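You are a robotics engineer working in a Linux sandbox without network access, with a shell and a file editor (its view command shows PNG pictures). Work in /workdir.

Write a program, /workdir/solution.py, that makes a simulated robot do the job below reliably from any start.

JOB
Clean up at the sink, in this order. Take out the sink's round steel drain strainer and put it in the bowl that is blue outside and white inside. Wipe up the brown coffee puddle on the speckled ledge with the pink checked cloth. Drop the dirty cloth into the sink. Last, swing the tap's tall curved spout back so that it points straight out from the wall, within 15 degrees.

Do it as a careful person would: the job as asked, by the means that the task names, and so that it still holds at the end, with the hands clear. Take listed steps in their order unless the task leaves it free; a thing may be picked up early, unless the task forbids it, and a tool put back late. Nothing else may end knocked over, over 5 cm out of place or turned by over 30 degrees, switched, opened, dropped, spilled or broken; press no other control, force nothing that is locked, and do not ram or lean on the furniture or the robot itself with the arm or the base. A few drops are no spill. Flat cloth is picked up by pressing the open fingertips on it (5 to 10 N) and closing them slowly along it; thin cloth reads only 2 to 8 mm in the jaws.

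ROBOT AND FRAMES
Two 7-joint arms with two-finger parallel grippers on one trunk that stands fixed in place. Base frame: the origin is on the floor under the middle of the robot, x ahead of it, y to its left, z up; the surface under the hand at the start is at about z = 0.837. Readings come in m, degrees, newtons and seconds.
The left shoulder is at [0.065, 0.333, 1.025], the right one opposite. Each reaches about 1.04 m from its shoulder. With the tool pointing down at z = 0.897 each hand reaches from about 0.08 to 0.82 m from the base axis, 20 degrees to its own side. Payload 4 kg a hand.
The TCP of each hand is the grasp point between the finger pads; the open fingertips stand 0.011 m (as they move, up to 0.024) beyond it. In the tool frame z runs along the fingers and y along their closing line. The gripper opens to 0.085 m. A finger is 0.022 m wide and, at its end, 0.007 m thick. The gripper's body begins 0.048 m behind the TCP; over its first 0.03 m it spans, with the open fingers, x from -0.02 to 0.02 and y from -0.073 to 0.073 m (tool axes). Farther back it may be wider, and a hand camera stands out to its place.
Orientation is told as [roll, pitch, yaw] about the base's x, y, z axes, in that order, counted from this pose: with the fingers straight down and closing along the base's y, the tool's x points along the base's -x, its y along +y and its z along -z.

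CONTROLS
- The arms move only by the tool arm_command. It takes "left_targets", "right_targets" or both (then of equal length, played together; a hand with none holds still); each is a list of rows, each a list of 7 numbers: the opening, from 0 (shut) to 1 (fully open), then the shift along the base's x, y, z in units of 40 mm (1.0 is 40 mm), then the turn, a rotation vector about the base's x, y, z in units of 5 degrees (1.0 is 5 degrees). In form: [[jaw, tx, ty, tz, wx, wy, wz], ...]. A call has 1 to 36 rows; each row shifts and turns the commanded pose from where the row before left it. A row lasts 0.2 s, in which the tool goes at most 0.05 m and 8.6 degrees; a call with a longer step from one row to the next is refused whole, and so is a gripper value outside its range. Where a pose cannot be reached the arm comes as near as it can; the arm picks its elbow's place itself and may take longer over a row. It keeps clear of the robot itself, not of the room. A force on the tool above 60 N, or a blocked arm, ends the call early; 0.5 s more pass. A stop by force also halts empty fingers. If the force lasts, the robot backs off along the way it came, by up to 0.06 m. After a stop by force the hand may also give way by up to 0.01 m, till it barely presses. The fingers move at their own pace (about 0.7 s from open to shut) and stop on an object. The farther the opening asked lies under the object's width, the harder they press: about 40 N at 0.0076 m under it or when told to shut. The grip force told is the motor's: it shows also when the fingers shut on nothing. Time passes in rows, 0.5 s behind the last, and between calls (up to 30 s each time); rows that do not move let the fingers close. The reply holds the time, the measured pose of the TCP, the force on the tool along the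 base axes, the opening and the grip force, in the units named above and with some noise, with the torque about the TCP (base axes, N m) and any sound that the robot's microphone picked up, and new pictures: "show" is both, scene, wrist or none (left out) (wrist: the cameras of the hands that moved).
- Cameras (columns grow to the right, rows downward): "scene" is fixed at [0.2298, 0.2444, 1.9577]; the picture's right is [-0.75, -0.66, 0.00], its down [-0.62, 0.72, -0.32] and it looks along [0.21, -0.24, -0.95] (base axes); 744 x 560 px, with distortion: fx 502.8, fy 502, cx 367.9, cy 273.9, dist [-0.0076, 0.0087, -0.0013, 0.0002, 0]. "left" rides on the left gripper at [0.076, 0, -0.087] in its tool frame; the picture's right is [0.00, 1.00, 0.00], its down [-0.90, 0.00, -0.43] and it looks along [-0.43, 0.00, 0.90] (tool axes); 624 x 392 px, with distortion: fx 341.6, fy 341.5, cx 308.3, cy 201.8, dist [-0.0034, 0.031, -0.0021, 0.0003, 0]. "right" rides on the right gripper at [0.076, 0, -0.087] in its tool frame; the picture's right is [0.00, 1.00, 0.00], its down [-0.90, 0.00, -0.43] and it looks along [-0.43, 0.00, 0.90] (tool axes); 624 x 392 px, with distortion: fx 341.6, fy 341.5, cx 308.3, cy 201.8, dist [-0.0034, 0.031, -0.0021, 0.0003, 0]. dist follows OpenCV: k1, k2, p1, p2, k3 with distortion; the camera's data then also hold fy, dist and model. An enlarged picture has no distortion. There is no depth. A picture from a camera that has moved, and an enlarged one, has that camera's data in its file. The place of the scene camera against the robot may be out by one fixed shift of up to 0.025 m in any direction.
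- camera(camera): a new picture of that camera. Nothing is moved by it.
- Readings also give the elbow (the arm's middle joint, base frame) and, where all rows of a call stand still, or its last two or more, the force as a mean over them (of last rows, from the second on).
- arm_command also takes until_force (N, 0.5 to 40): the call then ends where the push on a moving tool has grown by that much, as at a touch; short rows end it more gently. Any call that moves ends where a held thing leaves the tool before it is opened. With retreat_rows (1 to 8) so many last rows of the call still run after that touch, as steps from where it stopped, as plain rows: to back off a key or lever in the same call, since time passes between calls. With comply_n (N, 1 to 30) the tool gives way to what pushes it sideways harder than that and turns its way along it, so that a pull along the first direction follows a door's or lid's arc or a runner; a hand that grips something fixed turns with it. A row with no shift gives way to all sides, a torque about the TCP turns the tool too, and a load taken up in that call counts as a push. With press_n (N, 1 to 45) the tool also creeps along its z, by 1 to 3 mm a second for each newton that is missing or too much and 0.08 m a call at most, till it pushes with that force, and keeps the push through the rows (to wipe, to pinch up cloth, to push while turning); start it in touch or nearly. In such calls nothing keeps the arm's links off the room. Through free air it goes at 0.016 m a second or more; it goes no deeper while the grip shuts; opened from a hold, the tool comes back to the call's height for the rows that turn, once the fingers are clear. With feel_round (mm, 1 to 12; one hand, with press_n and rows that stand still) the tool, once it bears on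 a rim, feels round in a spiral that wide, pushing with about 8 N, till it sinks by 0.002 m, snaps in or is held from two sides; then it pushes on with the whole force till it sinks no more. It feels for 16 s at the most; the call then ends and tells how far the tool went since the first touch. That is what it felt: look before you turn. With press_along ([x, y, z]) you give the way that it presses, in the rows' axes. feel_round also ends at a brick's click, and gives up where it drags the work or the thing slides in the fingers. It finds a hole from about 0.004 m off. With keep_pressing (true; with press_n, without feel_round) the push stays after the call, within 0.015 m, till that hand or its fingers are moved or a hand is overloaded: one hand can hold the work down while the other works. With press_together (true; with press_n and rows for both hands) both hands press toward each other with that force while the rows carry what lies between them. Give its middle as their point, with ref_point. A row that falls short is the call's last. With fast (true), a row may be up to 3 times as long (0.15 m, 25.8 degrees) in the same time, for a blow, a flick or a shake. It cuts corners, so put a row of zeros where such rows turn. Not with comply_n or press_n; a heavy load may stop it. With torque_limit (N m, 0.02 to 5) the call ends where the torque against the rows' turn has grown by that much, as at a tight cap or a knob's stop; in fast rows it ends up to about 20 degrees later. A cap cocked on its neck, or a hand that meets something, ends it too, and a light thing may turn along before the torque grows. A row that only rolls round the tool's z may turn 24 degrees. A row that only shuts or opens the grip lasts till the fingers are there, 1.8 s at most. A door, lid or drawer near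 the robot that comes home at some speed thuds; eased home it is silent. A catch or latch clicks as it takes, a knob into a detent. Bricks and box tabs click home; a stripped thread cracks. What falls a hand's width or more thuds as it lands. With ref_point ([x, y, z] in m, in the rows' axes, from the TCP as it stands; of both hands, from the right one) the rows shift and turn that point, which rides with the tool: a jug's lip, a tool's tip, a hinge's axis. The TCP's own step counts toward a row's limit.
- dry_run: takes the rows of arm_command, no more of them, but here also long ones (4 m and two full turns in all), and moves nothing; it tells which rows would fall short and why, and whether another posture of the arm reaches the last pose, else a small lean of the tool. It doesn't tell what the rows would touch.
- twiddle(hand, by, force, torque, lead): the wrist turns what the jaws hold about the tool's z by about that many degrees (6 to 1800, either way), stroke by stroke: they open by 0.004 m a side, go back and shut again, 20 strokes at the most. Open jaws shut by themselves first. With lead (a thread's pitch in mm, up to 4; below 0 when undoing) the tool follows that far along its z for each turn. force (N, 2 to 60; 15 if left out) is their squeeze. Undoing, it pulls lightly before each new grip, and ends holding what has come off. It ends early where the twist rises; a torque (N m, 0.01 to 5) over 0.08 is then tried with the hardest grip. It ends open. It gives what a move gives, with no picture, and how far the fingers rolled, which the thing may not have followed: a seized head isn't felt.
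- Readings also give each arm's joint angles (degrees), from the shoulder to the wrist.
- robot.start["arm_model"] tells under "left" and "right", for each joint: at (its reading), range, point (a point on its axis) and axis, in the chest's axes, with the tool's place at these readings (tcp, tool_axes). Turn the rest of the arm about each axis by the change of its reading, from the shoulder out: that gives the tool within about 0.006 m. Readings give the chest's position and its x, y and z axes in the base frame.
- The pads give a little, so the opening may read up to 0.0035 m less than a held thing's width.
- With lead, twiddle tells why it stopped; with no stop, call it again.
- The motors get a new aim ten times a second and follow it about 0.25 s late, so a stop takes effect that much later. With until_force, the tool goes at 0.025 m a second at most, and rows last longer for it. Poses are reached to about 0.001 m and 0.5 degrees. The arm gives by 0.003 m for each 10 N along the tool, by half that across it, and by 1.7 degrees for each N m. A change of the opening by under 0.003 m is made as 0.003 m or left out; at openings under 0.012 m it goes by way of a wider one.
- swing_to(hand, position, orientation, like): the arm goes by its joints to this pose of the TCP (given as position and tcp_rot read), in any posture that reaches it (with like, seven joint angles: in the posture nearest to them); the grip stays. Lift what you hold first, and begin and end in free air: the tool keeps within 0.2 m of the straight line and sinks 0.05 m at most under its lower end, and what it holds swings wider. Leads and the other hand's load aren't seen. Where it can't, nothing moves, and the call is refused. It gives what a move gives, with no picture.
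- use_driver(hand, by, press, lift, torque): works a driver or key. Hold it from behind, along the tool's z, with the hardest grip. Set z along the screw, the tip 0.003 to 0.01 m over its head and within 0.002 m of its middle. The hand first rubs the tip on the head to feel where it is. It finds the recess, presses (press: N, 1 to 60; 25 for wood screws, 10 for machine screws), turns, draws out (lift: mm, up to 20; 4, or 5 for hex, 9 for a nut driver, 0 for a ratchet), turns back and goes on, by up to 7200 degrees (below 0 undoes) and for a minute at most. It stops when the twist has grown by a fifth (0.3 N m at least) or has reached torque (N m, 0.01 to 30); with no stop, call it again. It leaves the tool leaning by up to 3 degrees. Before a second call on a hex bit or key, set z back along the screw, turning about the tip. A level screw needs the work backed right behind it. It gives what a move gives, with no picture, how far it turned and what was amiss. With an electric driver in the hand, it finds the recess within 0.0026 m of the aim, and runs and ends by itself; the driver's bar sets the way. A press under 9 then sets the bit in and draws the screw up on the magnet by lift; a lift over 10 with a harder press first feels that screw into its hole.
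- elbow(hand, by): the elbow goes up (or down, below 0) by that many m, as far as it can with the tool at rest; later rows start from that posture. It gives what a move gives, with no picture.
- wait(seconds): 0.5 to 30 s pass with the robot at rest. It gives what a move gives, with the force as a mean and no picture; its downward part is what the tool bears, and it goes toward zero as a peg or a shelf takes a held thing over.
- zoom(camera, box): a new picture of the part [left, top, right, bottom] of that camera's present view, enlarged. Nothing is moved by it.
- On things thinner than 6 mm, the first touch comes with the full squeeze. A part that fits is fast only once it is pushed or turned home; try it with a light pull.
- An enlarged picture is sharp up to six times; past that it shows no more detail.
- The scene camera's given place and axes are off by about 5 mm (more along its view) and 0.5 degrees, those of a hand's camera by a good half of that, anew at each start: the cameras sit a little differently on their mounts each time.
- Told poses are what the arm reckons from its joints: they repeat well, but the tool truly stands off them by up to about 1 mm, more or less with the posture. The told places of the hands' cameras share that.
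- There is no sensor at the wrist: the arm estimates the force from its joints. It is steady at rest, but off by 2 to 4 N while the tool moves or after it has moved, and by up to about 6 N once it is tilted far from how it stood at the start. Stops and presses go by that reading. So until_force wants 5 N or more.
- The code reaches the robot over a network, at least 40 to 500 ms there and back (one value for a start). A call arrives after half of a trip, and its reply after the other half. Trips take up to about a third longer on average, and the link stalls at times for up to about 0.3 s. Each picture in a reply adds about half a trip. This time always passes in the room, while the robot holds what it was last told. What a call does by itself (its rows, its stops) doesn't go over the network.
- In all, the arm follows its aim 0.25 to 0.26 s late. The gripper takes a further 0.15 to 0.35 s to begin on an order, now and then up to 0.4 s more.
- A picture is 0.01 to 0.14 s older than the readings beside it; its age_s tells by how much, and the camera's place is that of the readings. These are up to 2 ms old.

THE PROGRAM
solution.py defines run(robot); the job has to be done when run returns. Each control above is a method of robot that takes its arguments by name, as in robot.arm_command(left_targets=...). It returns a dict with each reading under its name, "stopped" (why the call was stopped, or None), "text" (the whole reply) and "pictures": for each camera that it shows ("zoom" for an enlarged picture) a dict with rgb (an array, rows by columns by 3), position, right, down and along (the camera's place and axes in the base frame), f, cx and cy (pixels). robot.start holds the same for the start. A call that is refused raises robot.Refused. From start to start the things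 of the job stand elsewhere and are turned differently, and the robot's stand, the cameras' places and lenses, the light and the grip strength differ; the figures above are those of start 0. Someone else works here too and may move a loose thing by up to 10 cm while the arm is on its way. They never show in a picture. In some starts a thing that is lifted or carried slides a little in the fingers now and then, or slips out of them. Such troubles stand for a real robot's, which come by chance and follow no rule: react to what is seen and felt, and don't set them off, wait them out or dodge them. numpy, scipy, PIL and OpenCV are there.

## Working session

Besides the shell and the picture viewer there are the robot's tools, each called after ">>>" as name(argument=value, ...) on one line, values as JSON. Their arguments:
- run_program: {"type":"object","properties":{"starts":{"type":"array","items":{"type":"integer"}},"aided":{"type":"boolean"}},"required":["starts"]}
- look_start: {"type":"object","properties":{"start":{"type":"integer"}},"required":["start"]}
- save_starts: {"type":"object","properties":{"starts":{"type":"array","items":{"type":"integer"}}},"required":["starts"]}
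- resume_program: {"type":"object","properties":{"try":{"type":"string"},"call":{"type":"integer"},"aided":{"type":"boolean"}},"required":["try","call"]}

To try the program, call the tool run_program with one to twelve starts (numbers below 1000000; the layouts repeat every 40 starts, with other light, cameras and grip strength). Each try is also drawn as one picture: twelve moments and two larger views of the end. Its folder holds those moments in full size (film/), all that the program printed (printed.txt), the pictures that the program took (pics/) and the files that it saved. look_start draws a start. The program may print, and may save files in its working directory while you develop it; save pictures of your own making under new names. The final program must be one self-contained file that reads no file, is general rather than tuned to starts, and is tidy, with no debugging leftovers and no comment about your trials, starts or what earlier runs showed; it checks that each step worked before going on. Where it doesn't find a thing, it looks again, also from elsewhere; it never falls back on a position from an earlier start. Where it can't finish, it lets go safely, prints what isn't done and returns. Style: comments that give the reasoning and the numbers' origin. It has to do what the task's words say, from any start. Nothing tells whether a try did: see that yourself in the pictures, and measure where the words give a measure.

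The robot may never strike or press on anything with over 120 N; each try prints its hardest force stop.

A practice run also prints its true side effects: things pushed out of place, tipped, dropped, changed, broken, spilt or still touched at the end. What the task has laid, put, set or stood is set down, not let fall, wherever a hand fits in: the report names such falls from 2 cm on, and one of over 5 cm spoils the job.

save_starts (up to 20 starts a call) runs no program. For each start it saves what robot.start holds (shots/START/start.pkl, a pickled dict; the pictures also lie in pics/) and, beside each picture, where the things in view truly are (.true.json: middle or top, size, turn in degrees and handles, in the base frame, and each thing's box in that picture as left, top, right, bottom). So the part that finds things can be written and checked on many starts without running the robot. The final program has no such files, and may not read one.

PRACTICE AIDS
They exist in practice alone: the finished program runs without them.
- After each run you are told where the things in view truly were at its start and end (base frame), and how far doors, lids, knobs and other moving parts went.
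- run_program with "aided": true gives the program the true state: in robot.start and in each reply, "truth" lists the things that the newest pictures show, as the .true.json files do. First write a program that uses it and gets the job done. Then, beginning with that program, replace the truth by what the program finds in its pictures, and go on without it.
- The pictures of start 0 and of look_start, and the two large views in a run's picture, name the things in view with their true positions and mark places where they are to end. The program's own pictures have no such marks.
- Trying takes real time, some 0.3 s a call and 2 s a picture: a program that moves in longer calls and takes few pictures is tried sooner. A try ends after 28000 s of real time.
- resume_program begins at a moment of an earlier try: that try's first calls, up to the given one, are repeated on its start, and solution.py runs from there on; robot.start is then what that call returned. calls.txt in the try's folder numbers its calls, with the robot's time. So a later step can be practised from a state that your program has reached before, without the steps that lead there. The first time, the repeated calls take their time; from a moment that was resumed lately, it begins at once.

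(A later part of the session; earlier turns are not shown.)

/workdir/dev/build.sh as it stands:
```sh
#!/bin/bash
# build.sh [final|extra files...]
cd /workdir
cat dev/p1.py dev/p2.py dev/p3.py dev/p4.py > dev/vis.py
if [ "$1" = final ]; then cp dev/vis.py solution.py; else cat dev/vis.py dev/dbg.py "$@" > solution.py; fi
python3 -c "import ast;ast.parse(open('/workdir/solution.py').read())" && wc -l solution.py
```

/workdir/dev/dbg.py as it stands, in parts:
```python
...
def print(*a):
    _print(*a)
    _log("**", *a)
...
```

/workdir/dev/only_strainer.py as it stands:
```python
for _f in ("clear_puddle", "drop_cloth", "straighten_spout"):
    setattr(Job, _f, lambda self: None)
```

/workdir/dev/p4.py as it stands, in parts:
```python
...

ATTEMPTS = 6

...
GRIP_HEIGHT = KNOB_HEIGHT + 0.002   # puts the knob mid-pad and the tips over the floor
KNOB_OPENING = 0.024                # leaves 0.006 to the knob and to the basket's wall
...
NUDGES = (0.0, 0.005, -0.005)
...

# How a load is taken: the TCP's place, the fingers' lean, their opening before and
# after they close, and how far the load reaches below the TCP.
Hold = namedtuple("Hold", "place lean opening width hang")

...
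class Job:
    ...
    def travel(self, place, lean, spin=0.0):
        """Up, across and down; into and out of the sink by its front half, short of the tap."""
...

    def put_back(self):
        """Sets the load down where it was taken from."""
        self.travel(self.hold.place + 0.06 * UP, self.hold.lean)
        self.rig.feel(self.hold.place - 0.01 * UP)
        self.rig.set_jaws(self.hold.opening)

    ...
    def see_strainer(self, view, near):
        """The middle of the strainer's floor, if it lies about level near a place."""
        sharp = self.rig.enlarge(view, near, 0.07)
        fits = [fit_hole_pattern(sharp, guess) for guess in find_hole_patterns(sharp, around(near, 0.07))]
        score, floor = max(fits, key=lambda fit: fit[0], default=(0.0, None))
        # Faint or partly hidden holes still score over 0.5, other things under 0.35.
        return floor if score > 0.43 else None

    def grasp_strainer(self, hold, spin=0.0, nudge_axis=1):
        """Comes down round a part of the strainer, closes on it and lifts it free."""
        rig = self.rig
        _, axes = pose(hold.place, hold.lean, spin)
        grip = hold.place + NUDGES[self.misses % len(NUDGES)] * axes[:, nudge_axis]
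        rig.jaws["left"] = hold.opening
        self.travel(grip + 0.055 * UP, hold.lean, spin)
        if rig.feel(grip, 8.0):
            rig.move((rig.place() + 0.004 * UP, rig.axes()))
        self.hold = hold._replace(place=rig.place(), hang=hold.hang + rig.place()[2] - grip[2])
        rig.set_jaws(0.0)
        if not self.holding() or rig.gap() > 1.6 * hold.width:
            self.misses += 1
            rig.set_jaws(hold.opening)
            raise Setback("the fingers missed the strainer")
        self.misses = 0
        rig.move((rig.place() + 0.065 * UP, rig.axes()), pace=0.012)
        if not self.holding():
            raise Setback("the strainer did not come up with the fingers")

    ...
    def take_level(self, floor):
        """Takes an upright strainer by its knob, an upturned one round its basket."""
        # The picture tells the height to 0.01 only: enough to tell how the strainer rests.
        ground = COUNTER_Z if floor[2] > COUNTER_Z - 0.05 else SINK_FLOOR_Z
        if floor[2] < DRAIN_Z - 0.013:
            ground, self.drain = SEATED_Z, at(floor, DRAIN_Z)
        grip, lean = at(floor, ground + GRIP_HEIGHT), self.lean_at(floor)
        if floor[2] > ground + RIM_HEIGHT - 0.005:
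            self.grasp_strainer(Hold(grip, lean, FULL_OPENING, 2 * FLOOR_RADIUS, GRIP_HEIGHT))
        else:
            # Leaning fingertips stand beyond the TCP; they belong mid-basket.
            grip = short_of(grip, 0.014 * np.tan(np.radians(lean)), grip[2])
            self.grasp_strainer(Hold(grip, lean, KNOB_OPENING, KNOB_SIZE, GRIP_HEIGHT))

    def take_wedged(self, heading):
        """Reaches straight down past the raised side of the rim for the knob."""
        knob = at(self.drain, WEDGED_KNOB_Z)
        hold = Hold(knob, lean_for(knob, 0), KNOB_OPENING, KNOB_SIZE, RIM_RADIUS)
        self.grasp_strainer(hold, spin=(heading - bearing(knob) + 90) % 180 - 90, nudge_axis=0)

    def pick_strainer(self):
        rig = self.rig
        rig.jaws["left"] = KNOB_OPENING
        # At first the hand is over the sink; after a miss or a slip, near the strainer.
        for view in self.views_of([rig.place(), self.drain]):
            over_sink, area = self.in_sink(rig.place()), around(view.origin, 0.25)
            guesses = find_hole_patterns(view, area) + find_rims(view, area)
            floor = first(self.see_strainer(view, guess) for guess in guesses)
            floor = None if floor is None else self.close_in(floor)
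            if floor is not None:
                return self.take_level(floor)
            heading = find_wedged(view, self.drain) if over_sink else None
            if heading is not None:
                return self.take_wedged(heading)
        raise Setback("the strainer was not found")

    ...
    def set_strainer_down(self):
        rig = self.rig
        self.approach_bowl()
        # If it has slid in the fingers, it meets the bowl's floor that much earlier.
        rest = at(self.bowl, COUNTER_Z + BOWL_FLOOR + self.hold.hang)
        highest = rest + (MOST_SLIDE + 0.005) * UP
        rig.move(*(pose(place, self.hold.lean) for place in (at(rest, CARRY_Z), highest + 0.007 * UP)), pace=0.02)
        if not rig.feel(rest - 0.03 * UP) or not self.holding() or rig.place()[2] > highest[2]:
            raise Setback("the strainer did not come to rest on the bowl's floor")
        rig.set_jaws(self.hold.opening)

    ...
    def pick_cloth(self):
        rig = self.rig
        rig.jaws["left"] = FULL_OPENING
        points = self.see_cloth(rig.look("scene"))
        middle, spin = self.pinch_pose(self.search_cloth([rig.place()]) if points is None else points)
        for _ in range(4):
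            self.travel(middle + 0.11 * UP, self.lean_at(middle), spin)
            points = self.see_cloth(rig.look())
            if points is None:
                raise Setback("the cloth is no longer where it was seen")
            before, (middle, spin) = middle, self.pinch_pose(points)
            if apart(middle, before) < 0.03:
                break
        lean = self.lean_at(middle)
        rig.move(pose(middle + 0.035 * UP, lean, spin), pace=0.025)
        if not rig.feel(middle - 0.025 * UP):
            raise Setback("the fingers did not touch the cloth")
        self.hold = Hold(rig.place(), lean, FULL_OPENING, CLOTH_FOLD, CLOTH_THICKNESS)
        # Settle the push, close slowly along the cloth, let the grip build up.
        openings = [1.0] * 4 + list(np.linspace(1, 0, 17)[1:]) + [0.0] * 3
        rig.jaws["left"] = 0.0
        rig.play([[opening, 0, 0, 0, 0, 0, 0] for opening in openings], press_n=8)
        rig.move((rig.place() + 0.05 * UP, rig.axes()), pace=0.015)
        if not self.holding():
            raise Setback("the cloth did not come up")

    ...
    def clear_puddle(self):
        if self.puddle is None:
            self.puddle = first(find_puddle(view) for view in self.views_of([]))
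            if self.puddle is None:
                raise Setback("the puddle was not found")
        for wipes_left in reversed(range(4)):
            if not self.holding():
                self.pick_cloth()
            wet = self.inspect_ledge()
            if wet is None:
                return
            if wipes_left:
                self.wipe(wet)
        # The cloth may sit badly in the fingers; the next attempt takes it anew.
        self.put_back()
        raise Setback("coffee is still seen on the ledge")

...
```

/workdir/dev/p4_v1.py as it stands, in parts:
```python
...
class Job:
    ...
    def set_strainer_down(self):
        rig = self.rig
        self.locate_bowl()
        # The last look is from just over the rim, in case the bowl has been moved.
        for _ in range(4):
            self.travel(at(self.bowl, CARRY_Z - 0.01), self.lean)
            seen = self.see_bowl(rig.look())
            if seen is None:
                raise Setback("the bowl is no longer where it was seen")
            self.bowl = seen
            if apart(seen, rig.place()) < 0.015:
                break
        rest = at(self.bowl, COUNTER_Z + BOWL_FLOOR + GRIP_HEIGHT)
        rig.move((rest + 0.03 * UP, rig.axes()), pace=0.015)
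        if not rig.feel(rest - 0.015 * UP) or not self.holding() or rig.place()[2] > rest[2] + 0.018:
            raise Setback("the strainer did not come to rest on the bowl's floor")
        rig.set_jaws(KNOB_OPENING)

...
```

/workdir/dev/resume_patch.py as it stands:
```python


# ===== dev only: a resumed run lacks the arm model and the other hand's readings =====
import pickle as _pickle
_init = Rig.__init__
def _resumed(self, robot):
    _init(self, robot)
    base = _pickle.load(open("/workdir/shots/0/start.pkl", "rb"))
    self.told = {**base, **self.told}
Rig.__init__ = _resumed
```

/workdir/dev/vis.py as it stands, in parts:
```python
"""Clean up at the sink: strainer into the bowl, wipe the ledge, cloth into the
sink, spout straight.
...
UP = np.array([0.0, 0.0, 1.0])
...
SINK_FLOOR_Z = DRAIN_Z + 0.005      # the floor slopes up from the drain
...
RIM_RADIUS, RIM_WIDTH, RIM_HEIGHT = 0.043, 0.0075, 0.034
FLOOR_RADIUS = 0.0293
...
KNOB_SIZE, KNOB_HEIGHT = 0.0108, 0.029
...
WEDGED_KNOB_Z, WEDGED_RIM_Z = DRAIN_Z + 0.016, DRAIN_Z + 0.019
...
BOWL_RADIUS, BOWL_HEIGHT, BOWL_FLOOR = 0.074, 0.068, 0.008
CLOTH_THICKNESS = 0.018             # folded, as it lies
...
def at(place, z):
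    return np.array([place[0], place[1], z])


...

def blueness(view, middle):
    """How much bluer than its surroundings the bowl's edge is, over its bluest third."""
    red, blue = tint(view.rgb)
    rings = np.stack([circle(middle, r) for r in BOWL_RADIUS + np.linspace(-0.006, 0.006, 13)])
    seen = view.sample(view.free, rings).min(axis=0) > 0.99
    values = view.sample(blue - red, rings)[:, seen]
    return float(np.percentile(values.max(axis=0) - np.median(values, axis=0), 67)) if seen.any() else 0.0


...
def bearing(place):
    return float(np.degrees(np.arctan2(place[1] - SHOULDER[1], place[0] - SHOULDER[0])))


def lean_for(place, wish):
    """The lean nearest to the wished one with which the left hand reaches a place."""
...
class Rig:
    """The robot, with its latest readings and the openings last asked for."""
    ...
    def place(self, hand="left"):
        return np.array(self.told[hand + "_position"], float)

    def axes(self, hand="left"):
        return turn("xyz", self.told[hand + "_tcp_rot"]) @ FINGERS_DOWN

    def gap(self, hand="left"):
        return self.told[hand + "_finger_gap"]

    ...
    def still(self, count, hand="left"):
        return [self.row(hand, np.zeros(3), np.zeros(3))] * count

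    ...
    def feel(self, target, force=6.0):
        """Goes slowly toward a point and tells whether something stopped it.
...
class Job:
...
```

```bash
cd /workdir && cat > dev/show.py <<'E'
import sys,re
# show.py run [from-regex] : compact log with the strainer's/cloth's truth
d=sys.argv[1]; pat=sys.argv[2] if len(sys.argv)>2 else '.'; what=sys.argv[3] if len(sys.argv)>3 else 'strainer'; N=int(sys.argv[4]) if len(sys.argv)>4 else 200
on=False; last=None; out=[]
for l in open(f'runs/{d}/log.txt'):
    l=l.rstrip(); on=on or re.search(pat,l)
    if not on: continue
    if 'truth:' in l:
        m=re.search(r"\('%s', (\[.*?\]), (\w+)"%what,l)
        if m and m[0]!=last and out: out[-1]+=f'  T{m[1]} {m[2]}'; last=m[0]
        continue
    if ' camera ' in l or ' zoom ' in l or 'blueness' in l: continue
    l=re.sub(r' q=\[.*?\]| real=\d+| \[\d+\.\ds\]|arm_command | gf=[\d.]+|\{\} ','',l); l=re.sub(r'stopped in row (\d+) \(\w+ hand\): (.{25}).*',r'STOP\1 \2',l)
    out.append(l.strip().replace(', ',',')[:170])
print('\n'.join(out[:N]))
E
python3 dev/show.py 017_start53 "find the sink"; echo; python3 dev/show.py 016_start49 "find_wedged"
```

```text
** Done: find the sink
#7 left n=4 t=63.0 p=[0.6869,0.3027,0.976] r=[-0.2,25.0,177.3] F=[-1.8,-0.5,0.6] gap=0.024  T[0.8, 0.301, 0.646] 36
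find_hole_patterns -> ([0.8168 0.3047 0.603 ])
find_rims -> ([0.7954 0.3041 0.643 ])
find_hole_patterns -> ([0.8172 0.3035 0.603 ],[0.8092 0.3035 0.643 ])
fit_hole_pattern -> (0.586,[0.8147 0.3037 0.6141])
fit_hole_pattern -> (0.590,[0.8145 0.3037 0.6149])
#10 left n=9 t=67.0 p=[0.7945,0.3047,0.7135] r=[0.4,19.1,178.5] F=[-1.1,-0.9,-1.4] gap=0.024
find_hole_patterns -> ()
find_wedged -> 10
#13 left n=4 t=69.2 p=[0.7967,0.2988,0.7096] r=[1.2,5.9,-170.0] F=[-1.3,0.0,-1.7] gap=0.024
#14 left n=12 {'until_force': 8.0} t=72.3 p=[0.7972,0.2991,0.6543] r=[1.3,5.9,-170.0] F=[-1.1,0.6,0.2] gap=0.024  T[0.796, 0.302, 0.641] 25
#15 left n=2 t=73.7 p=[0.7965,0.301,0.6545] r=[1.1,5.9,-169.9] F=[-2.3,3.0,-0.2] gap=0.0116  T[0.797, 0.301, 0.641] 25
#16 left n=7 t=75.8 p=[0.797,0.2993,0.7189] r=[1.3,5.9,-170.0] F=[-0.2,-0.2,-0.5] gap=0.0116  T[0.797, 0.299, 0.705] 25
find_bowls -> ([ 0.3889 -0.2595  0.905 ])
#18 left n=25 t=81.9 p=[0.3661,-0.2206,0.9957] r=[-0.1,20.1,119.1] F=[-0.7,-0.6,-0.4] gap=0.0116  T[0.368, -0.223, 0.983] 39
find_bowls -> ([ 0.375 -0.249  0.905])
#20 left n=7 t=84.5 p=[0.3753,-0.2483,0.9247] r=[0.1,6.1,118.7] F=[-1.0,-1.5,-2.8] gap=0.0116  T[0.375, -0.249, 0.911] 25
#21 left n=14 {'until_force': 6.0} t=87.1 p=[0.3756,-0.2486,0.8875] r=[0.1,6.0,118.7] F=[-0.3,-0.5,1.1] gap=0.0116 STOP9 the force on the tool cha  T[0.375, -0.249, 0.874] 24
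#22 left n=6 {'until_force': 6.0} t=88.3 p=[0.3755,-0.2494,0.8864] r=[0.1,6.0,118.7] F=[-1.0,0.2,1.1] gap=0.0116 STOP3 the force on the tool cha  T[0.375, -0.249, 0.873] 19
#23 left n=2 t=89.8 p=[0.376,-0.2484,0.887] r=[0.1,6.0,118.7] F=[-1.2,0.2,1.0] gap=0.024  T[0.377, -0.254, 0.863] 0
#24 left n=4 t=91.3 p=[0.3749,-0.2488,1.0005] r=[-0.2,16.1,118.6] F=[-2.5,0.1,0.4] gap=0.024
find_bowls -> ([ 0.376 -0.252  0.905])
find_hole_patterns -> ([ 0.378  -0.2524  0.842 ],[ 0.3788 -0.2548  0.859 ])
fit_hole_pattern -> (0.756,[ 0.3787 -0.2541  0.8516])
fit_hole_pattern -> (0.763,[ 0.3786 -0.2541  0.8516])
** Done: put the strainer in the bowl
** Done: wipe up the puddle
** Done: drop the cloth into the sink
** Done: swing the spout straight

find_wedged -> 130
#16 left n=16 t=69.3 p=[0.7921,0.2588,0.7078] r=[-4.0,4.4,130.3] F=[0.3,-1.3,1.3] gap=0.024  T[0.787, 0.258, 0.647] 50
#17 left n=11 {'until_force': 8.0} t=70.8 p=[0.7958,0.257,0.7011] r=[-4.6,4.8,130.1] F=[0.2,-2.3,1.4] gap=0.024 STOP5 the force on the tool cha  T[0.787, 0.258, 0.647] 48
#18 left n=10 {'until_force': 8.0} t=73.6 p=[0.7934,0.2579,0.6655] r=[-4.7,5.1,130.1] F=[1.3,-0.8,2.3] gap=0.0237 STOP10 the force on the tool cha  T[0.789, 0.254, 0.645] 30
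#19 left n=3 {'until_force': 8.0} t=74.7 p=[0.7938,0.2559,0.6577] r=[-4.7,5.2,130.0] F=[-0.1,-3.5,5.7] gap=0.0237  T[0.792, 0.253, 0.641] 27
#20 left n=2 t=76.3 p=[0.7919,0.2584,0.6519] r=[-4.3,4.6,129.9] F=[-1.7,-1.1,1.2] gap=0.012  T[0.796, 0.255, 0.633] 3
#21 left n=7 t=78.3 p=[0.7932,0.2596,0.719] r=[-4.6,4.7,129.9] F=[2.1,-0.2,0.6] gap=0.012  T[0.797, 0.256, 0.7] 4
find_bowls -> ([ 0.4401 -0.1024  0.905 ])
#23 left n=20 t=83.2 p=[0.4106,-0.0688,0.9953] r=[0.2,20.0,131.7] F=[1.8,-0.3,-0.1] gap=0.0117  T[0.416, -0.077, 0.978] 18  T[0.417, -0.077, 0.978] 18
find_bowls -> ([ 0.442 -0.123  0.905])
#25 left n=8 t=85.9 p=[0.4422,-0.1223,0.9274] r=[0.0,6.3,130.2] F=[1.3,1.6,1.0] gap=0.0117  T[0.446, -0.127, 0.908] 4
#26 left n=14 {'until_force': 6.0} t=88.7 p=[0.442,-0.1224,0.8848] r=[0.0,6.3,130.1] F=[1.6,1.6,2.3] gap=0.0117 STOP11 the force on the tool cha  T[0.445, -0.127, 0.866] 4
#27 left n=5 {'until_force': 6.0} t=89.8 p=[0.4418,-0.1225,0.8843] r=[0.0,6.3,130.1] F=[0.9,1.8,2.0] gap=0.0117 STOP3 the force on the tool cha  T[0.445, -0.127, 0.866] 3
#28 left n=2 t=91.2 p=[0.4422,-0.1222,0.8843] r=[0.0,6.3,130.1] F=[1.9,1.8,1.6] gap=0.024  T[0.442, -0.127, 0.863] 0
#29 left n=4 t=92.6 p=[0.4413,-0.1229,0.9999] r=[0.0,15.8,130.1] F=[2.1,-0.7,0.5] gap=0.024
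find_bowls -> ([ 0.444 -0.126  0.905])
find_hole_patterns -> ([ 0.4436 -0.1264  0.842 ],[ 0.4452 -0.1288  0.859 ])
fit_hole_pattern -> (0.701,[ 0.444  -0.1271  0.8467])
fit_hole_pattern -> (0.703,[ 0.4441 -0.1271  0.8468])
** Done: put the strainer in the bowl
** Done: wipe up the puddle
** Done: drop the cloth into the sink
** Done: swing the spout straight
```

```bash
cd /workdir && python3 dev/show.py 018_start40 "find_wedged" | grep -v "^find_\(hole\|rims\|bowls\)\|^fit\|Done"; echo; python3 dev/show.py 019_start50 "find the sink" | grep -v "^find_\(bowls\)\|Done" | head -24; grep -h "dropped\|let fall" runs/*/printed.txt | sort | uniq -c | head
```

```text
find_wedged -> 30
#17 left n=15 t=113.1 p=[0.7984,0.2543,0.7138] r=[3.9,6.0,-149.8] F=[1.5,4.7,5.2] gap=0.0241  T[0.802, 0.255, 0.647] 59
#18 left n=12 {'until_force': 8.0} t=114.7 p=[0.7984,0.2545,0.7135] r=[3.8,6.0,-149.6] F=[1.8,4.4,1.3] gap=0.0241 STOP3 the force on the tool cha  T[0.802, 0.255, 0.647] 58
#19 left n=2 t=116.0 p=[0.7968,0.2527,0.7167] r=[3.9,5.9,-149.6] F=[0.7,2.4,-1.6] gap=0.0241
#20 left n=2 t=118.0 p=[0.797,0.2528,0.7166] r=[3.5,5.6,-149.7] F=[0.8,2.2,-1.2] gap=0.0
#21 left n=2 t=119.7 p=[0.797,0.2528,0.7167] r=[3.5,5.6,-149.7] F=[0.8,2.2,-1.2] gap=0.0241
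** Trying again: the fingers missed the strainer
#22 left n=10 t=122.7 p=[0.6878,0.2638,0.9749] r=[0.4,25.1,173.9] F=[1.5,4.1,-2.3] gap=0.0241
find_wedged -> 30
#26 left n=15 t=130.2 p=[0.8033,0.2557,0.7128] r=[4.1,5.9,-149.6] F=[1.0,2.3,4.4] gap=0.0241  T[0.802, 0.255, 0.647] 51
#27 left n=12 {'until_force': 8.0} t=131.9 p=[0.8052,0.2564,0.7066] r=[4.0,6.2,-149.4] F=[3.1,1.5,-0.3] gap=0.0241 STOP4 the force on the tool cha  T[0.8, 0.253, 0.645] 39
#28 left n=11 {'until_force': 8.0} t=133.6 p=[0.806,0.2562,0.7058] r=[4.3,6.6,-149.4] F=[1.8,1.2,0.8] gap=0.0241 STOP3 the force on the tool cha  T[0.8, 0.253, 0.645] 38
#29 left n=2 t=135.0 p=[0.8052,0.2563,0.7094] r=[4.2,6.5,-149.4] F=[1.5,1.1,-0.9] gap=0.0241
#30 left n=2 t=136.8 p=[0.8052,0.2561,0.7093] r=[3.8,6.2,-149.5] F=[1.9,1.4,-0.2] gap=0.0
#31 left n=2 t=138.7 p=[0.8053,0.2561,0.7094] r=[3.8,6.3,-149.5] F=[1.9,1.5,-0.3] gap=0.0241
** Trying again: the fingers missed the strainer
#32 left n=11 t=141.8 p=[0.6881,0.2643,0.975] r=[0.3,25.0,173.8] F=[1.0,1.0,-2.3] gap=0.0241
#35 left n=9 t=147.1 p=[0.7942,0.2558,0.7105] r=[-0.1,19.1,174.2] F=[2.1,2.8,-1.1] gap=0.0241
find_wedged -> 10
#38 left n=4 t=150.4 p=[0.7931,0.251,0.7087] r=[2.1,6.8,-169.9] F=[2.8,1.5,-0.8] gap=0.0241
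#39 left n=12 {'until_force': 8.0} t=153.8 p=[0.7931,0.251,0.6553] r=[2.0,6.8,-169.9] F=[1.3,1.1,1.9] gap=0.0241
#40 left n=2 t=155.7 p=[0.7931,0.2508,0.6544] r=[1.9,6.8,-169.9] F=[2.0,1.3,1.3] gap=0.0119  T[0.8, 0.253, 0.645] 39
#41 left n=7 t=158.0 p=[0.7929,0.2514,0.719] r=[2.0,6.7,-169.9] F=[0.5,4.4,0.2] gap=0.0115  T[0.8, 0.253, 0.71] 40
#43 left n=25 t=164.7 p=[0.2388,-0.1236,0.9957] r=[0.1,20.0,111.7] F=[1.9,2.3,-1.2] gap=0.0112  T[0.243, -0.132, 0.989] 52
#45 left n=8 t=168.3 p=[0.2709,-0.1764,0.9258] r=[0.0,6.7,112.7] F=[0.4,1.7,1.0] gap=0.0112  T[0.274, -0.183, 0.917] 39
#46 left n=14 {'until_force': 6.0} t=171.4 p=[0.2708,-0.1773,0.8868] r=[0.0,6.7,112.7] F=[3.5,0.5,0.5] gap=0.0112 STOP11 the force on the tool cha  T[0.274, -0.183, 0.877] 35
#47 left n=6 {'until_force': 6.0} t=173.1 p=[0.2714,-0.1771,0.8864] r=[0.1,7.0,112.6] F=[2.6,1.2,0.2] gap=0.0112 STOP3 the force on the tool cha  T[0.274, -0.183, 0.877] 34
#48 left n=2 t=174.9 p=[0.2716,-0.1764,0.8865] r=[0.0,7.0,112.6] F=[2.4,0.5,0.4] gap=0.0234  T[0.273, -0.178, 0.863] 0
#49 left n=4 t=176.8 p=[0.2704,-0.1762,1.0003] r=[-0.2,15.8,112.5] F=[3.6,1.8,0.9] gap=0.0234

#9 left n=4 t=57.9 p=[0.4813,0.2772,1.0872] r=[-0.1,24.8,172.8] F=[-0.5,1.3,-0.4] gap=0.024  T[0.874, 0.278, 0.661] 2
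find_hole_patterns -> ()
find_rims -> ([0.7634 0.2555 0.643 ])
find_hole_patterns -> ()
#12 left n=7 t=62.5 p=[0.69,0.2681,0.9752] r=[0.0,25.1,174.3] F=[-0.1,0.1,-1.7] gap=0.024
find_hole_patterns -> ()
find_rims -> ([0.7855 0.2532 0.643 ],[0.8785 0.2802 0.643 ])
find_hole_patterns -> ()
find_hole_patterns -> ([0.8789 0.2814 0.643 ])
fit_hole_pattern -> (0.401,[0.8786 0.2813 0.6439])
find_wedged -> None
#16 left n=11 t=68.7 p=[0.3415,0.2718,1.0873] r=[0.2,25.0,168.8] F=[-0.7,-0.1,1.8] gap=0.024
find_hole_patterns -> ([0.4382 0.0992 0.859 ])
find_rims -> ()
find_hole_patterns -> ([0.4266 0.062  0.876 ])
fit_hole_pattern -> (0.297,[0.4262 0.0633 0.8784])
#19 left n=11 t=74.1 p=[0.6901,0.268,0.9751] r=[-0.1,24.8,173.9] F=[0.1,0.2,1.2] gap=0.024
find_hole_patterns -> ([0.8794 0.2818 0.643 ])
find_rims -> ([0.7902 0.2508 0.643 ],[0.8782 0.2808 0.643 ])
find_hole_patterns -> ([0.879  0.2814 0.643 ])
fit_hole_pattern -> (0.407,[0.8793 0.2816 0.6419])
find_hole_patterns -> ()
find_hole_patterns -> ([0.8786 0.2812 0.643 ])
fit_hole_pattern -> (0.399,[0.8791 0.2816 0.6425])
```

```bash
cd /workdir && python3 - <<'E'
def sub(path, old, new):
    s=open(path).read(); assert s.count(old)==1,(path,old,s.count(old)); open(path,'w').write(s.replace(old,new))
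p='dev/p4.py'
sub(p,'''# How a load is taken: the TCP's place, the fingers' lean, their opening before and
# after they close, and how far the load reaches below the TCP.
Hold = namedtuple("Hold", "place lean opening width hang")''','''# How a load is taken: the TCP's place, the fingers' lean, their opening before and after.
Hold = namedtuple("Hold", "place lean opening width")''')
sub(p,'ATTEMPTS = 6','ATTEMPTS = 8')
sub(p,'''        # Faint or partly hidden holes still score over 0.5, other things under 0.35.
        return floor if score > 0.43 else None''','''        # Clear holes score about 0.9, the faintest 0.4, other things up to 0.33.
        return floor if score > 0.37 else None''')
sub(p,'grip + 0.055 * UP','grip + 0.07 * UP')
sub(p,'''hold._replace(place=rig.place(), hang=hold.hang + rig.place()[2] - grip[2])''','''hold._replace(place=rig.place())''')
sub(p,', 2 * FLOOR_RADIUS, GRIP_HEIGHT))',', 2 * FLOOR_RADIUS))')
sub(p,', KNOB_SIZE, GRIP_HEIGHT))',', KNOB_SIZE))')
sub(p,'CLOTH_FOLD, CLOTH_THICKNESS)','CLOTH_FOLD)')
sub(p,'COUNTER_Z + BOWL_FLOOR + self.hold.hang)','COUNTER_Z + BOWL_FLOOR + GRIP_HEIGHT)')
s=open(p).read()
a=s.index('    def take_wedged'); b=s.index('    def pick_strainer')
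s=s[:a]+'''    def free_wedged(self, heading):
        """Lifts a wedged strainer by its knob and lets it right itself beside the drain.

        Let go aslant in the bowl instead, it would tumble there.
        """
        knob = at(self.drain, WEDGED_KNOB_Z)
        # Fingers as upright as they can be pass the raised side of the rim.
        hold = Hold(knob, lean_for(knob, 0), KNOB_OPENING, KNOB_SIZE)
        self.grasp_strainer(hold, spin=(heading - bearing(knob) + 90) % 180 - 90, nudge_axis=0)
        self.set_down(at(self.drain + (-0.03, 0.10, 0), SINK_FLOOR_Z + GRIP_HEIGHT))

'''+s[b:]
open(p,'w').write(s)
sub(p,'''                return self.take_wedged(heading)
''','''                self.free_wedged(heading)
''')
sub(p,'''    def put_back(self):
        """Sets the load down where it was taken from."""
        self.travel(self.hold.place + 0.06 * UP, self.hold.lean)
        self.rig.feel(self.hold.place - 0.01 * UP)
''','''    def set_down(self, place):
        """Lowers the load till it touches, with the TCP at about that place, and lets go."""
        self.travel(place + 0.06 * UP, self.hold.lean)
        self.rig.feel(place - 0.01 * UP)
''')
s=open(p).read(); print(s.count('self.put_back()')); open(p,'w').write(s.replace('self.put_back()','self.set_down(self.hold.place)'))
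E
dev/build.sh dev/only_strainer.py dev/resume_patch.py
```

```text
2
1162 solution.py
```

>>> resume_program(try="013_start41", call=18, aided=true)

```text
start 41: the program ran to its end; ended at 97 s after 43 calls; force stops 0; side effects: none; picture: runs/020_start41/film.png
truly, at the start (base frame, m): sink strainer middle [0.793, 0.301, 0.62], turned -78.0 degrees; cereal bowl middle [0.361, -0.088, 0.871], turned 107.0 degrees; checked cloth middle [0.562, 0.213, 0.847], its own corners [[0.491, 0.163, 0.848], [0.487, 0.245, 0.842], [0.487, 0.247, 0.855], [0.484, 0.18, 0.852]], 19% lying open; sink top [0.789, 0.304, 0.643], turned -90.0 degrees; tap spout middle [0.999, 0.303, 1.075], turned to 45.0 degrees (shut 0.0, open 60.0)
truly, at the end (base frame, m): sink strainer middle [0.362, -0.088, 0.863], turned -77.0 degrees; cereal bowl middle [0.361, -0.088, 0.871], turned 107.0 degrees; checked cloth middle [0.562, 0.213, 0.847], its own corners [[0.491, 0.163, 0.848], [0.487, 0.245, 0.842], [0.487, 0.247, 0.855], [0.484, 0.18, 0.852]], 19% lying open; sink top [0.789, 0.304, 0.643], turned -90.0 degrees; tap spout middle [0.999, 0.303, 1.075], turned to 45.0 degrees (shut 0.0, open 60.0); cleaner spray head middle [0.392, -0.619, 0.953], turned -20.0 degrees; cleaner spray trigger middle [0.37, -0.61, 1.014], turned to -0.0 degrees (shut 0.0, open 22.0); nozzle cap middle [0.415, -0.725, 1.031], turned -110.0 degrees; cleaner spray bottle middle [0.41, -0.625, 0.921], turned -20.0 degrees; washing-up liquid middle [0.415, -0.725, 0.935], turned -110.0 degrees; mug middle [0.288, -0.618, 0.884], turned 70.0 degrees; tumbler middle [0.29, -0.732, 0.883], turned -90.0 degrees; top counter drawer middle [0.437, -0.314, 0.685], slid to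 0.0 (shut 0.0, open 0.38); sponge middle [0.29, -0.515, 0.853]; sink plug middle [0.405, -0.515, 0.851], turned -90.0 degrees
truly, parts that move: tap spout turns from 0 (shut) to 60 (open) degrees: 45 at the start, 45 to 45 on the way, 45 at the end; cleaner spray trigger turns from 0 (shut) to 22 (open) degrees: -0 at the start, -0 to -0 on the way, -0 at the end; tap nozzle turns from 0 (shut) to 28 (open) degrees: -0 at the start, -0 to -0 on the way, -0 at the end; tap hose turns from 0 (shut) to 22 (open) degrees: -0 at the start, -0 to -0 on the way, -0 at the end; tap lever turns from 0 (shut) to 90 (open) degrees: 0 at the start, 0 to 0 on the way, 0 at the end; top counter drawer slides from 0 (shut) to 380 (open) mm: 0 at the start, 0 to 0 on the way, 0 at the end
Done: find the sink
Done: put the strainer in the bowl
Done: wipe up the puddle
Done: drop the cloth into the sink
Done: swing the spout straight
```

>>> resume_program(try="013_start47", call=32, aided=true)

```text
start 47: the program ran to its end; ended at 134 s after 56 calls; force stops 0; side effects: none; picture: runs/021_start47/film.png
truly, at the start (base frame, m): sink strainer middle [0.793, 0.201, 0.62], turned -78.0 degrees; cereal bowl middle [0.342, -0.074, 0.871], turned -50.0 degrees; checked cloth middle [0.562, 0.113, 0.847], its own corners [[0.491, 0.063, 0.848], [0.487, 0.145, 0.842], [0.487, 0.147, 0.855], [0.484, 0.08, 0.852]], 19% lying open; sink top [0.789, 0.204, 0.643], turned -90.0 degrees; tap spout middle [0.999, 0.203, 1.075], turned to 45.0 degrees (shut 0.0, open 60.0)
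truly, at the end (base frame, m): sink strainer middle [0.341, -0.073, 0.863], turned -80.0 degrees; cereal bowl middle [0.342, -0.074, 0.871], turned -50.0 degrees; checked cloth middle [0.562, 0.113, 0.847], its own corners [[0.491, 0.063, 0.848], [0.487, 0.145, 0.842], [0.487, 0.147, 0.855], [0.484, 0.08, 0.852]], 19% lying open; sink top [0.789, 0.204, 0.643], turned -90.0 degrees; tap spout middle [0.999, 0.203, 1.075], turned to 45.0 degrees (shut 0.0, open 60.0); cleaner spray trigger middle [0.37, -0.788, 1.014], turned to -0.0 degrees (shut 0.0, open 22.0); cleaner spray head middle [0.392, -0.797, 0.953], turned -20.0 degrees; nozzle cap middle [0.415, -0.903, 1.031], turned -110.0 degrees; sponge middle [0.29, -0.693, 0.853]; cleaner spray bottle middle [0.41, -0.803, 0.921], turned -20.0 degrees; mug middle [0.288, -0.796, 0.884], turned 70.0 degrees; sink plug middle [0.405, -0.693, 0.851], turned -90.0 degrees
truly, parts that move: tap spout turns from 0 (shut) to 60 (open) degrees: 45 at the start, 45 to 45 on the way, 45 at the end; tap nozzle turns from 0 (shut) to 28 (open) degrees: -0 at the start, -0 to -0 on the way, -0 at the end; tap hose turns from 0 (shut) to 22 (open) degrees: -0 at the start, -0 to -0 on the way, -0 at the end; tap lever turns from 0 (shut) to 90 (open) degrees: 0 at the start, 0 to 0 on the way, 0 at the end; top counter drawer slides from 0 (shut) to 380 (open) mm: 0 at the start, 0 to 0 on the way, 0 at the end; cleaner spray trigger turns from 0 (shut) to 22 (open) degrees: -0 at the start, -0 to -0 on the way, -0 at the end
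Done: find the sink
Trying again: the fingers missed the strainer
Done: put the strainer in the bowl
Done: wipe up the puddle
Done: drop the cloth into the sink
Done: swing the spout straight
```

>>> resume_program(try="013_start44", call=18, aided=true)

```text
start 44: the program ran to its end; ended at 167 s after 103 calls; force stops 0; side effects: strainer was dropped, not set down; sink strainer was let fall 16 cm into its place; picture: runs/022_start44/film.png
truly, at the start (base frame, m): sink strainer middle [0.793, 0.201, 0.62], turned -78.0 degrees; cereal bowl middle [0.325, -0.325, 0.871], turned 83.0 degrees; checked cloth middle [0.562, 0.113, 0.847], its own corners [[0.491, 0.063, 0.848], [0.487, 0.145, 0.842], [0.487, 0.147, 0.855], [0.484, 0.08, 0.852]], 19% lying open; sink top [0.789, 0.204, 0.643], turned -90.0 degrees; tap spout middle [0.999, 0.203, 1.075], turned to 45.0 degrees (shut 0.0, open 60.0)
truly, at the end (base frame, m): sink strainer middle [0.8, 0.196, 0.658], turned -179.0 degrees; cereal bowl middle [0.325, -0.325, 0.871], turned 83.0 degrees; checked cloth middle [0.562, 0.113, 0.847], its own corners [[0.491, 0.063, 0.848], [0.487, 0.145, 0.842], [0.487, 0.147, 0.855], [0.484, 0.08, 0.852]], 19% lying open; sink top [0.789, 0.204, 0.643], turned -90.0 degrees; tap spout middle [0.999, 0.203, 1.075], turned to 45.0 degrees (shut 0.0, open 60.0); tap nozzle middle [0.878, 0.101, 1.048], turned to -0.0 degrees (shut 0.0, open 28.0); tap lever middle [0.959, 0.206, 0.96], turned to 0.0 degrees (shut 0.0, open 90.0); tap hose middle [0.956, 0.17, 1.183], turned to -0.0 degrees (shut 0.0, open 22.0); cleaner spray trigger middle [0.342, -0.87, 1.014], turned to -0.0 degrees (shut 0.0, open 22.0); cleaner spray head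 middle [0.364, -0.878, 0.953], turned -20.0 degrees; sponge middle [0.262, -0.775, 0.853]; nozzle cap middle [0.387, -0.985, 1.031], turned -110.0 degrees; cleaner spray bottle middle [0.382, -0.885, 0.921], turned -20.0 degrees; sink plug middle [0.377, -0.775, 0.851], turned -90.0 degrees
truly, parts that move: tap spout turns from 0 (shut) to 60 (open) degrees: 45 at the start, 45 to 45 on the way, 45 at the end; tap nozzle turns from 0 (shut) to 28 (open) degrees: -0 at the start, -0 to -0 on the way, -0 at the end; tap hose turns from 0 (shut) to 22 (open) degrees: -0 at the start, -0 to -0 on the way, -0 at the end; tap lever turns from 0 (shut) to 90 (open) degrees: 0 at the start, 0 to 0 on the way, 0 at the end; cleaner spray trigger turns from 0 (shut) to 22 (open) degrees: -0 at the start, -0 to -0 on the way, -0 at the end
Done: find the sink
Trying again: the fingers missed the strainer
Trying again: the fingers missed the strainer
Trying again: the fingers missed the strainer
Trying again: the fingers missed the strainer
Trying again: the fingers missed the strainer
Trying again: the fingers missed the strainer
Trying again: the fingers missed the strainer
Not done: put the strainer in the bowl; wipe up the puddle; drop the cloth into the sink; swing the spout straight (the fingers missed the strainer)
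```

>>> resume_program(try="014_start48", call=19, aided=true)

```text
start 48: the program ran to its end; ended at 73 s after 26 calls; force stops 0; side effects: none; picture: runs/023_start48/film.png
truly, at the start (base frame, m): sink strainer middle [0.843, 0.251, 0.62], turned -78.0 degrees; cereal bowl middle [0.51, -0.128, 0.871], turned 55.0 degrees; checked cloth middle [0.612, 0.163, 0.847], its own corners [[0.541, 0.113, 0.848], [0.537, 0.195, 0.842], [0.537, 0.197, 0.855], [0.534, 0.13, 0.852]], 19% lying open; sink top [0.839, 0.254, 0.643], turned -90.0 degrees; tap spout middle [1.049, 0.253, 1.075], turned to 45.0 degrees (shut 0.0, open 60.0)
truly, at the end (base frame, m): sink strainer middle [0.512, -0.129, 0.863], turned -112.0 degrees; cereal bowl middle [0.512, -0.13, 0.871], turned 55.0 degrees; checked cloth middle [0.612, 0.163, 0.847], its own corners [[0.541, 0.113, 0.848], [0.537, 0.195, 0.842], [0.537, 0.197, 0.855], [0.534, 0.13, 0.852]], 19% lying open; sink top [0.839, 0.254, 0.643], turned -90.0 degrees; tap spout middle [1.049, 0.253, 1.075], turned to 45.0 degrees (shut 0.0, open 60.0); cleaner spray trigger middle [0.42, -0.732, 1.014], turned to -0.0 degrees (shut 0.0, open 22.0); cleaner spray head middle [0.442, -0.74, 0.953], turned -20.0 degrees; mug middle [0.338, -0.739, 0.884], turned 70.0 degrees; top counter drawer middle [0.487, -0.364, 0.685], slid to 0.0 (shut 0.0, open 0.38); sponge middle [0.34, -0.636, 0.853]; cleaner spray bottle middle [0.46, -0.746, 0.921], turned -20.0 degrees; washing-up liquid middle [0.465, -0.846, 0.935], turned -110.0 degrees; sink plug middle [0.455, -0.636, 0.851], turned -90.0 degrees; tumbler middle [0.34, -0.853, 0.883], turned -90.0 degrees
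truly, parts that move: tap spout turns from 0 (shut) to 60 (open) degrees: 45 at the start, 45 to 45 on the way, 45 at the end; cleaner spray trigger turns from 0 (shut) to 22 (open) degrees: -0 at the start, -0 to -0 on the way, -0 at the end; tap nozzle turns from 0 (shut) to 28 (open) degrees: -0 at the start, -0 to -0 on the way, -0 at the end; tap hose turns from 0 (shut) to 22 (open) degrees: -0 at the start, -0 to -0 on the way, -0 at the end; tap lever turns from 0 (shut) to 90 (open) degrees: 0 at the start, 0 to 0 on the way, 0 at the end; top counter drawer slides from 0 (shut) to 380 (open) mm: 0 at the start, 0 to 0 on the way, 0 at the end
Done: find the sink
Done: put the strainer in the bowl
Done: wipe up the puddle
Done: drop the cloth into the sink
Done: swing the spout straight
```

```bash
cd /workdir && python3 dev/show.py 022_start44 "find the sink" strainer 60 | grep -v "^find_\(hole\|rims\|bowls\)\|Done" | head -34; ls runs/022_start44/pics | sed -n 10,24p | tr '\n' ' '
```

```text
#7 left n=4 t=40.0 p=[0.6887,0.2192,0.9747] r=[0.1,25.1,170.0] F=[0.5,0.1,0.1] gap=0.0241  T[0.799, 0.195, 0.657] 165
fit_hole_pattern -> (0.799,[0.794  0.2    0.6812])
fit_hole_pattern -> (0.782,[0.7941 0.1999 0.6804])
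#10 left n=9 t=43.4 p=[0.7807,0.2023,0.7815] r=[0.0,15.0,169.7] F=[1.0,-0.3,0.4] gap=0.0241
fit_hole_pattern -> (0.733,[0.795  0.1985 0.6696])
fit_hole_pattern -> (0.338,[0.7886 0.1934 0.6449])
#13 left n=2 t=44.8 p=[0.7914,0.1986,0.7442] r=[0.2,16.1,169.8] F=[0.5,-0.6,-0.5] gap=0.0241
#14 left n=15 {'until_force': 8.0} t=47.8 p=[0.7919,0.1987,0.7015] r=[0.3,16.1,169.8] F=[0.3,0.1,1.8] gap=0.0241 STOP12 the force on the tool cha  T[0.799, 0.195, 0.657] 166
#15 left n=6 {'until_force': 8.0} t=49.0 p=[0.7922,0.1986,0.7015] r=[0.3,16.1,169.7] F=[-0.4,-0.2,1.9] gap=0.0241 STOP3 the force on the tool cha  T[0.8, 0.195, 0.657] 166
#16 left n=2 t=49.9 p=[0.7915,0.1986,0.7047] r=[0.2,16.1,169.7] F=[0.3,0.3,-0.6] gap=0.0241  T[0.799, 0.195, 0.657] 165
#17 left n=2 t=51.3 p=[0.7915,0.1986,0.7047] r=[0.2,16.1,170.2] F=[0.2,-0.1,-0.1] gap=0.0
#18 left n=2 t=52.7 p=[0.7915,0.1986,0.7048] r=[0.2,16.1,170.2] F=[0.2,-0.2,-0.2] gap=0.0241
** Trying again: the fingers missed the strainer
#19 left n=11 t=55.4 p=[0.6885,0.2186,0.9751] r=[-0.3,25.0,169.8] F=[0.2,0.7,-1.5] gap=0.0241
fit_hole_pattern -> (0.797,[0.794  0.2    0.6811])
fit_hole_pattern -> (0.781,[0.7942 0.1999 0.6801])
#22 left n=9 t=58.8 p=[0.7815,0.2017,0.7813] r=[0.4,14.9,169.7] F=[0.3,-1.0,-0.2] gap=0.0241
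fit_hole_pattern -> (0.720,[0.7945 0.1993 0.6692])
fit_hole_pattern -> (0.343,[0.7902 0.1941 0.6489])
#25 left n=2 t=60.3 p=[0.79,0.1959,0.7442] r=[-0.2,15.1,169.6] F=[0.4,0.4,0.5] gap=0.0241
#26 left n=15 {'until_force': 8.0} t=63.2 p=[0.7904,0.1945,0.7018] r=[-0.1,15.1,169.6] F=[-0.1,1.1,1.9] gap=0.0241 STOP12 the force on the tool cha
#27 left n=6 {'until_force': 8.0} t=64.5 p=[0.7908,0.1942,0.7017] r=[-0.1,15.0,169.6] F=[0.0,0.3,2.9] gap=0.0241 STOP3 the force on the tool cha  T[0.8, 0.195, 0.658] 166
#28 left n=2 t=65.4 p=[0.7901,0.1947,0.7049] r=[-0.2,15.1,169.6] F=[-0.3,0.0,-0.6] gap=0.0241  T[0.799, 0.196, 0.658] 165
#29 left n=2 t=66.8 p=[0.7901,0.1947,0.7049] r=[-0.2,15.1,169.6] F=[-0.3,0.0,-0.8] gap=0.0
#30 left n=2 t=68.1 p=[0.7901,0.1947,0.7049] r=[-0.2,15.1,169.6] F=[-0.2,0.1,-0.8] gap=0.0241
** Trying again: the fingers missed the strainer
#31 left n=11 t=70.9 p=[0.6881,0.2178,0.976] r=[-0.2,24.8,169.7] F=[0.9,0.9,0.0] gap=0.0241
fit_hole_pattern -> (0.798,[0.7938 0.2    0.6807])
fit_hole_pattern -> (0.781,[0.794  0.2    0.6799])
#34 left n=9 t=74.5 p=[0.782,0.2017,0.7795] r=[0.2,15.2,170.3] F=[0.6,-0.2,-0.1] gap=0.0241
fit_hole_pattern -> (0.721,[0.7946 0.1991 0.6696])
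fit_hole_pattern -> (0.339,[0.7902 0.1939 0.6482])
#37 left n=2 t=75.8 p=[0.7911,0.2048,0.7441] r=[-0.2,15.8,170.2] F=[1.4,-0.7,0.0] gap=0.0241
#38 left n=15 {'until_force': 8.0} t=78.8 p=[0.7916,0.2047,0.7003] r=[-0.1,15.8,170.2] F=[-0.1,1.1,2.1] gap=0.0241 STOP12 the force on the tool cha  T[0.8, 0.196, 0.658] 165
033_zoom.png 035_left.json 035_left.png 037_zoom.json 037_zoom.png 047_left.json 047_left.png 048_zoom.json 048_zoom.png 050_left.json 050_left.png 051_zoom.json 051_zoom.png 061_left.json 061_left.png 
```

```bash
cd /workdir && python3 - <<'E'
def sub(path, old, new):
    s=open(path).read(); assert s.count(old)==1,(path,old,s.count(old)); open(path,'w').write(s.replace(old,new))
p='dev/p4.py'
sub(p,'''        grip = hold.place + NUDGES[self.misses % len(NUDGES)] * axes[:, nudge_axis]
''','''        grip = hold.place + self.nudge() * axes[:, nudge_axis]
''')
sub(p,'''    def grasp_strainer(self''','''    def nudge(self):
        return NUDGES[self.misses % len(NUDGES)]

    def grasp_strainer(self''')
sub(p,'''        # The picture tells the height to 0.01 only: enough to tell how the strainer rests.
        ground''','''        ground''')
sub(p,'''        if floor[2] > ground + RIM_HEIGHT - 0.005:
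''','''        # Upturned, its floor is 0.034 up; on the cloth, 0.018. The picture tells that
        # to 0.01 only, so after a miss the doubt goes the other way.
        if floor[2] - ground + 2 * self.nudge() > 0.024:
''')
E
dev/build.sh dev/only_strainer.py dev/resume_patch.py
```

```text
1166 solution.py
```

>>> resume_program(try="013_start44", call=18, aided=true)

```text
start 44: the program ran to its end; ended at 68 s after 26 calls; force stops 0; side effects: none; picture: runs/024_start44/film.png
truly, at the start (base frame, m): sink strainer middle [0.793, 0.201, 0.62], turned -78.0 degrees; cereal bowl middle [0.325, -0.325, 0.871], turned 83.0 degrees; checked cloth middle [0.562, 0.113, 0.847], its own corners [[0.491, 0.063, 0.848], [0.487, 0.145, 0.842], [0.487, 0.147, 0.855], [0.484, 0.08, 0.852]], 19% lying open; sink top [0.789, 0.204, 0.643], turned -90.0 degrees; tap spout middle [0.999, 0.203, 1.075], turned to 45.0 degrees (shut 0.0, open 60.0)
truly, at the end (base frame, m): sink strainer middle [0.325, -0.327, 0.873], turned 124.0 degrees; cereal bowl middle [0.325, -0.323, 0.871], turned 82.0 degrees; checked cloth middle [0.562, 0.113, 0.847], its own corners [[0.491, 0.063, 0.848], [0.487, 0.145, 0.842], [0.487, 0.147, 0.855], [0.484, 0.08, 0.852]], 19% lying open; sink top [0.789, 0.204, 0.643], turned -90.0 degrees; tap spout middle [0.999, 0.203, 1.075], turned to 45.0 degrees (shut 0.0, open 60.0); cleaner spray trigger middle [0.342, -0.87, 1.014], turned to -0.0 degrees (shut 0.0, open 22.0); top counter drawer middle [0.437, -0.414, 0.685], slid to 0.0 (shut 0.0, open 0.38); cleaner spray head middle [0.364, -0.878, 0.953], turned -20.0 degrees; sponge middle [0.262, -0.775, 0.853]; nozzle cap middle [0.387, -0.985, 1.031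], turned -110.0 degrees; cleaner spray bottle middle [0.382, -0.885, 0.921], turned -20.0 degrees; sink plug middle [0.377, -0.775, 0.851], turned -90.0 degrees
truly, parts that move: tap spout turns from 0 (shut) to 60 (open) degrees: 45 at the start, 45 to 45 on the way, 45 at the end; tap nozzle turns from 0 (shut) to 28 (open) degrees: -0 at the start, -0 to -0 on the way, -0 at the end; tap lever turns from 0 (shut) to 90 (open) degrees: 0 at the start, 0 to 0 on the way, 0 at the end; tap hose turns from 0 (shut) to 22 (open) degrees: -0 at the start, -0 to -0 on the way, -0 at the end; cleaner spray trigger turns from 0 (shut) to 22 (open) degrees: -0 at the start, -0 to -0 on the way, -0 at the end; top counter drawer slides from 0 (shut) to 380 (open) mm: 0 at the start, 0 to 0 on the way, 0 at the end
Done: find the sink
Done: put the strainer in the bowl
Done: wipe up the puddle
Done: drop the cloth into the sink
Done: swing the spout straight
```

```bash
cd /workdir && cat > dev/cloth_probe.py <<'E'


# ===== dev only: drop the cloth on purpose at random moments =====
import random as _random
_rng = _random.Random()
_eligible = [0]
_when = {_rng.choice([1, 2, 2, 2, 3, 3])}
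_when.add(max(_when) + _rng.choice([2, 3, 4]))
_play = Rig.play
def _sab(self, rows, hand="left", **o):
    if hand == "left" and self.jaws["left"] == 0 and self.gap() > 0.002 and len(rows) >= 5 and not o:
        _eligible[0] += 1
        if _eligible[0] in _when:
            k = _rng.randrange(2, len(rows) - 1)
            part = [list(r) for r in rows[:k + 3]]
            for r in part[k:]:
                r[0] = 0.7
            _play(self, part, hand)
            _play(self, [[0.7, 0, 0, 0, 0, 0, 0]] * 3, hand)
            _play(self, self.still(4), hand)
            print("DROP at move", _eligible[0], "row", k, "of", len(rows), "hand", self.place().round(3), "gap", self.gap())
            return "the held thing left the tool"
    return _play(self, rows, hand, **o)
Rig.play = _sab
Job.move_strainer = Job.approach_bowl
Job.straighten_spout = lambda self: None
E
dev/build.sh dev/cloth_probe.py
```

```text
1180 solution.py
```

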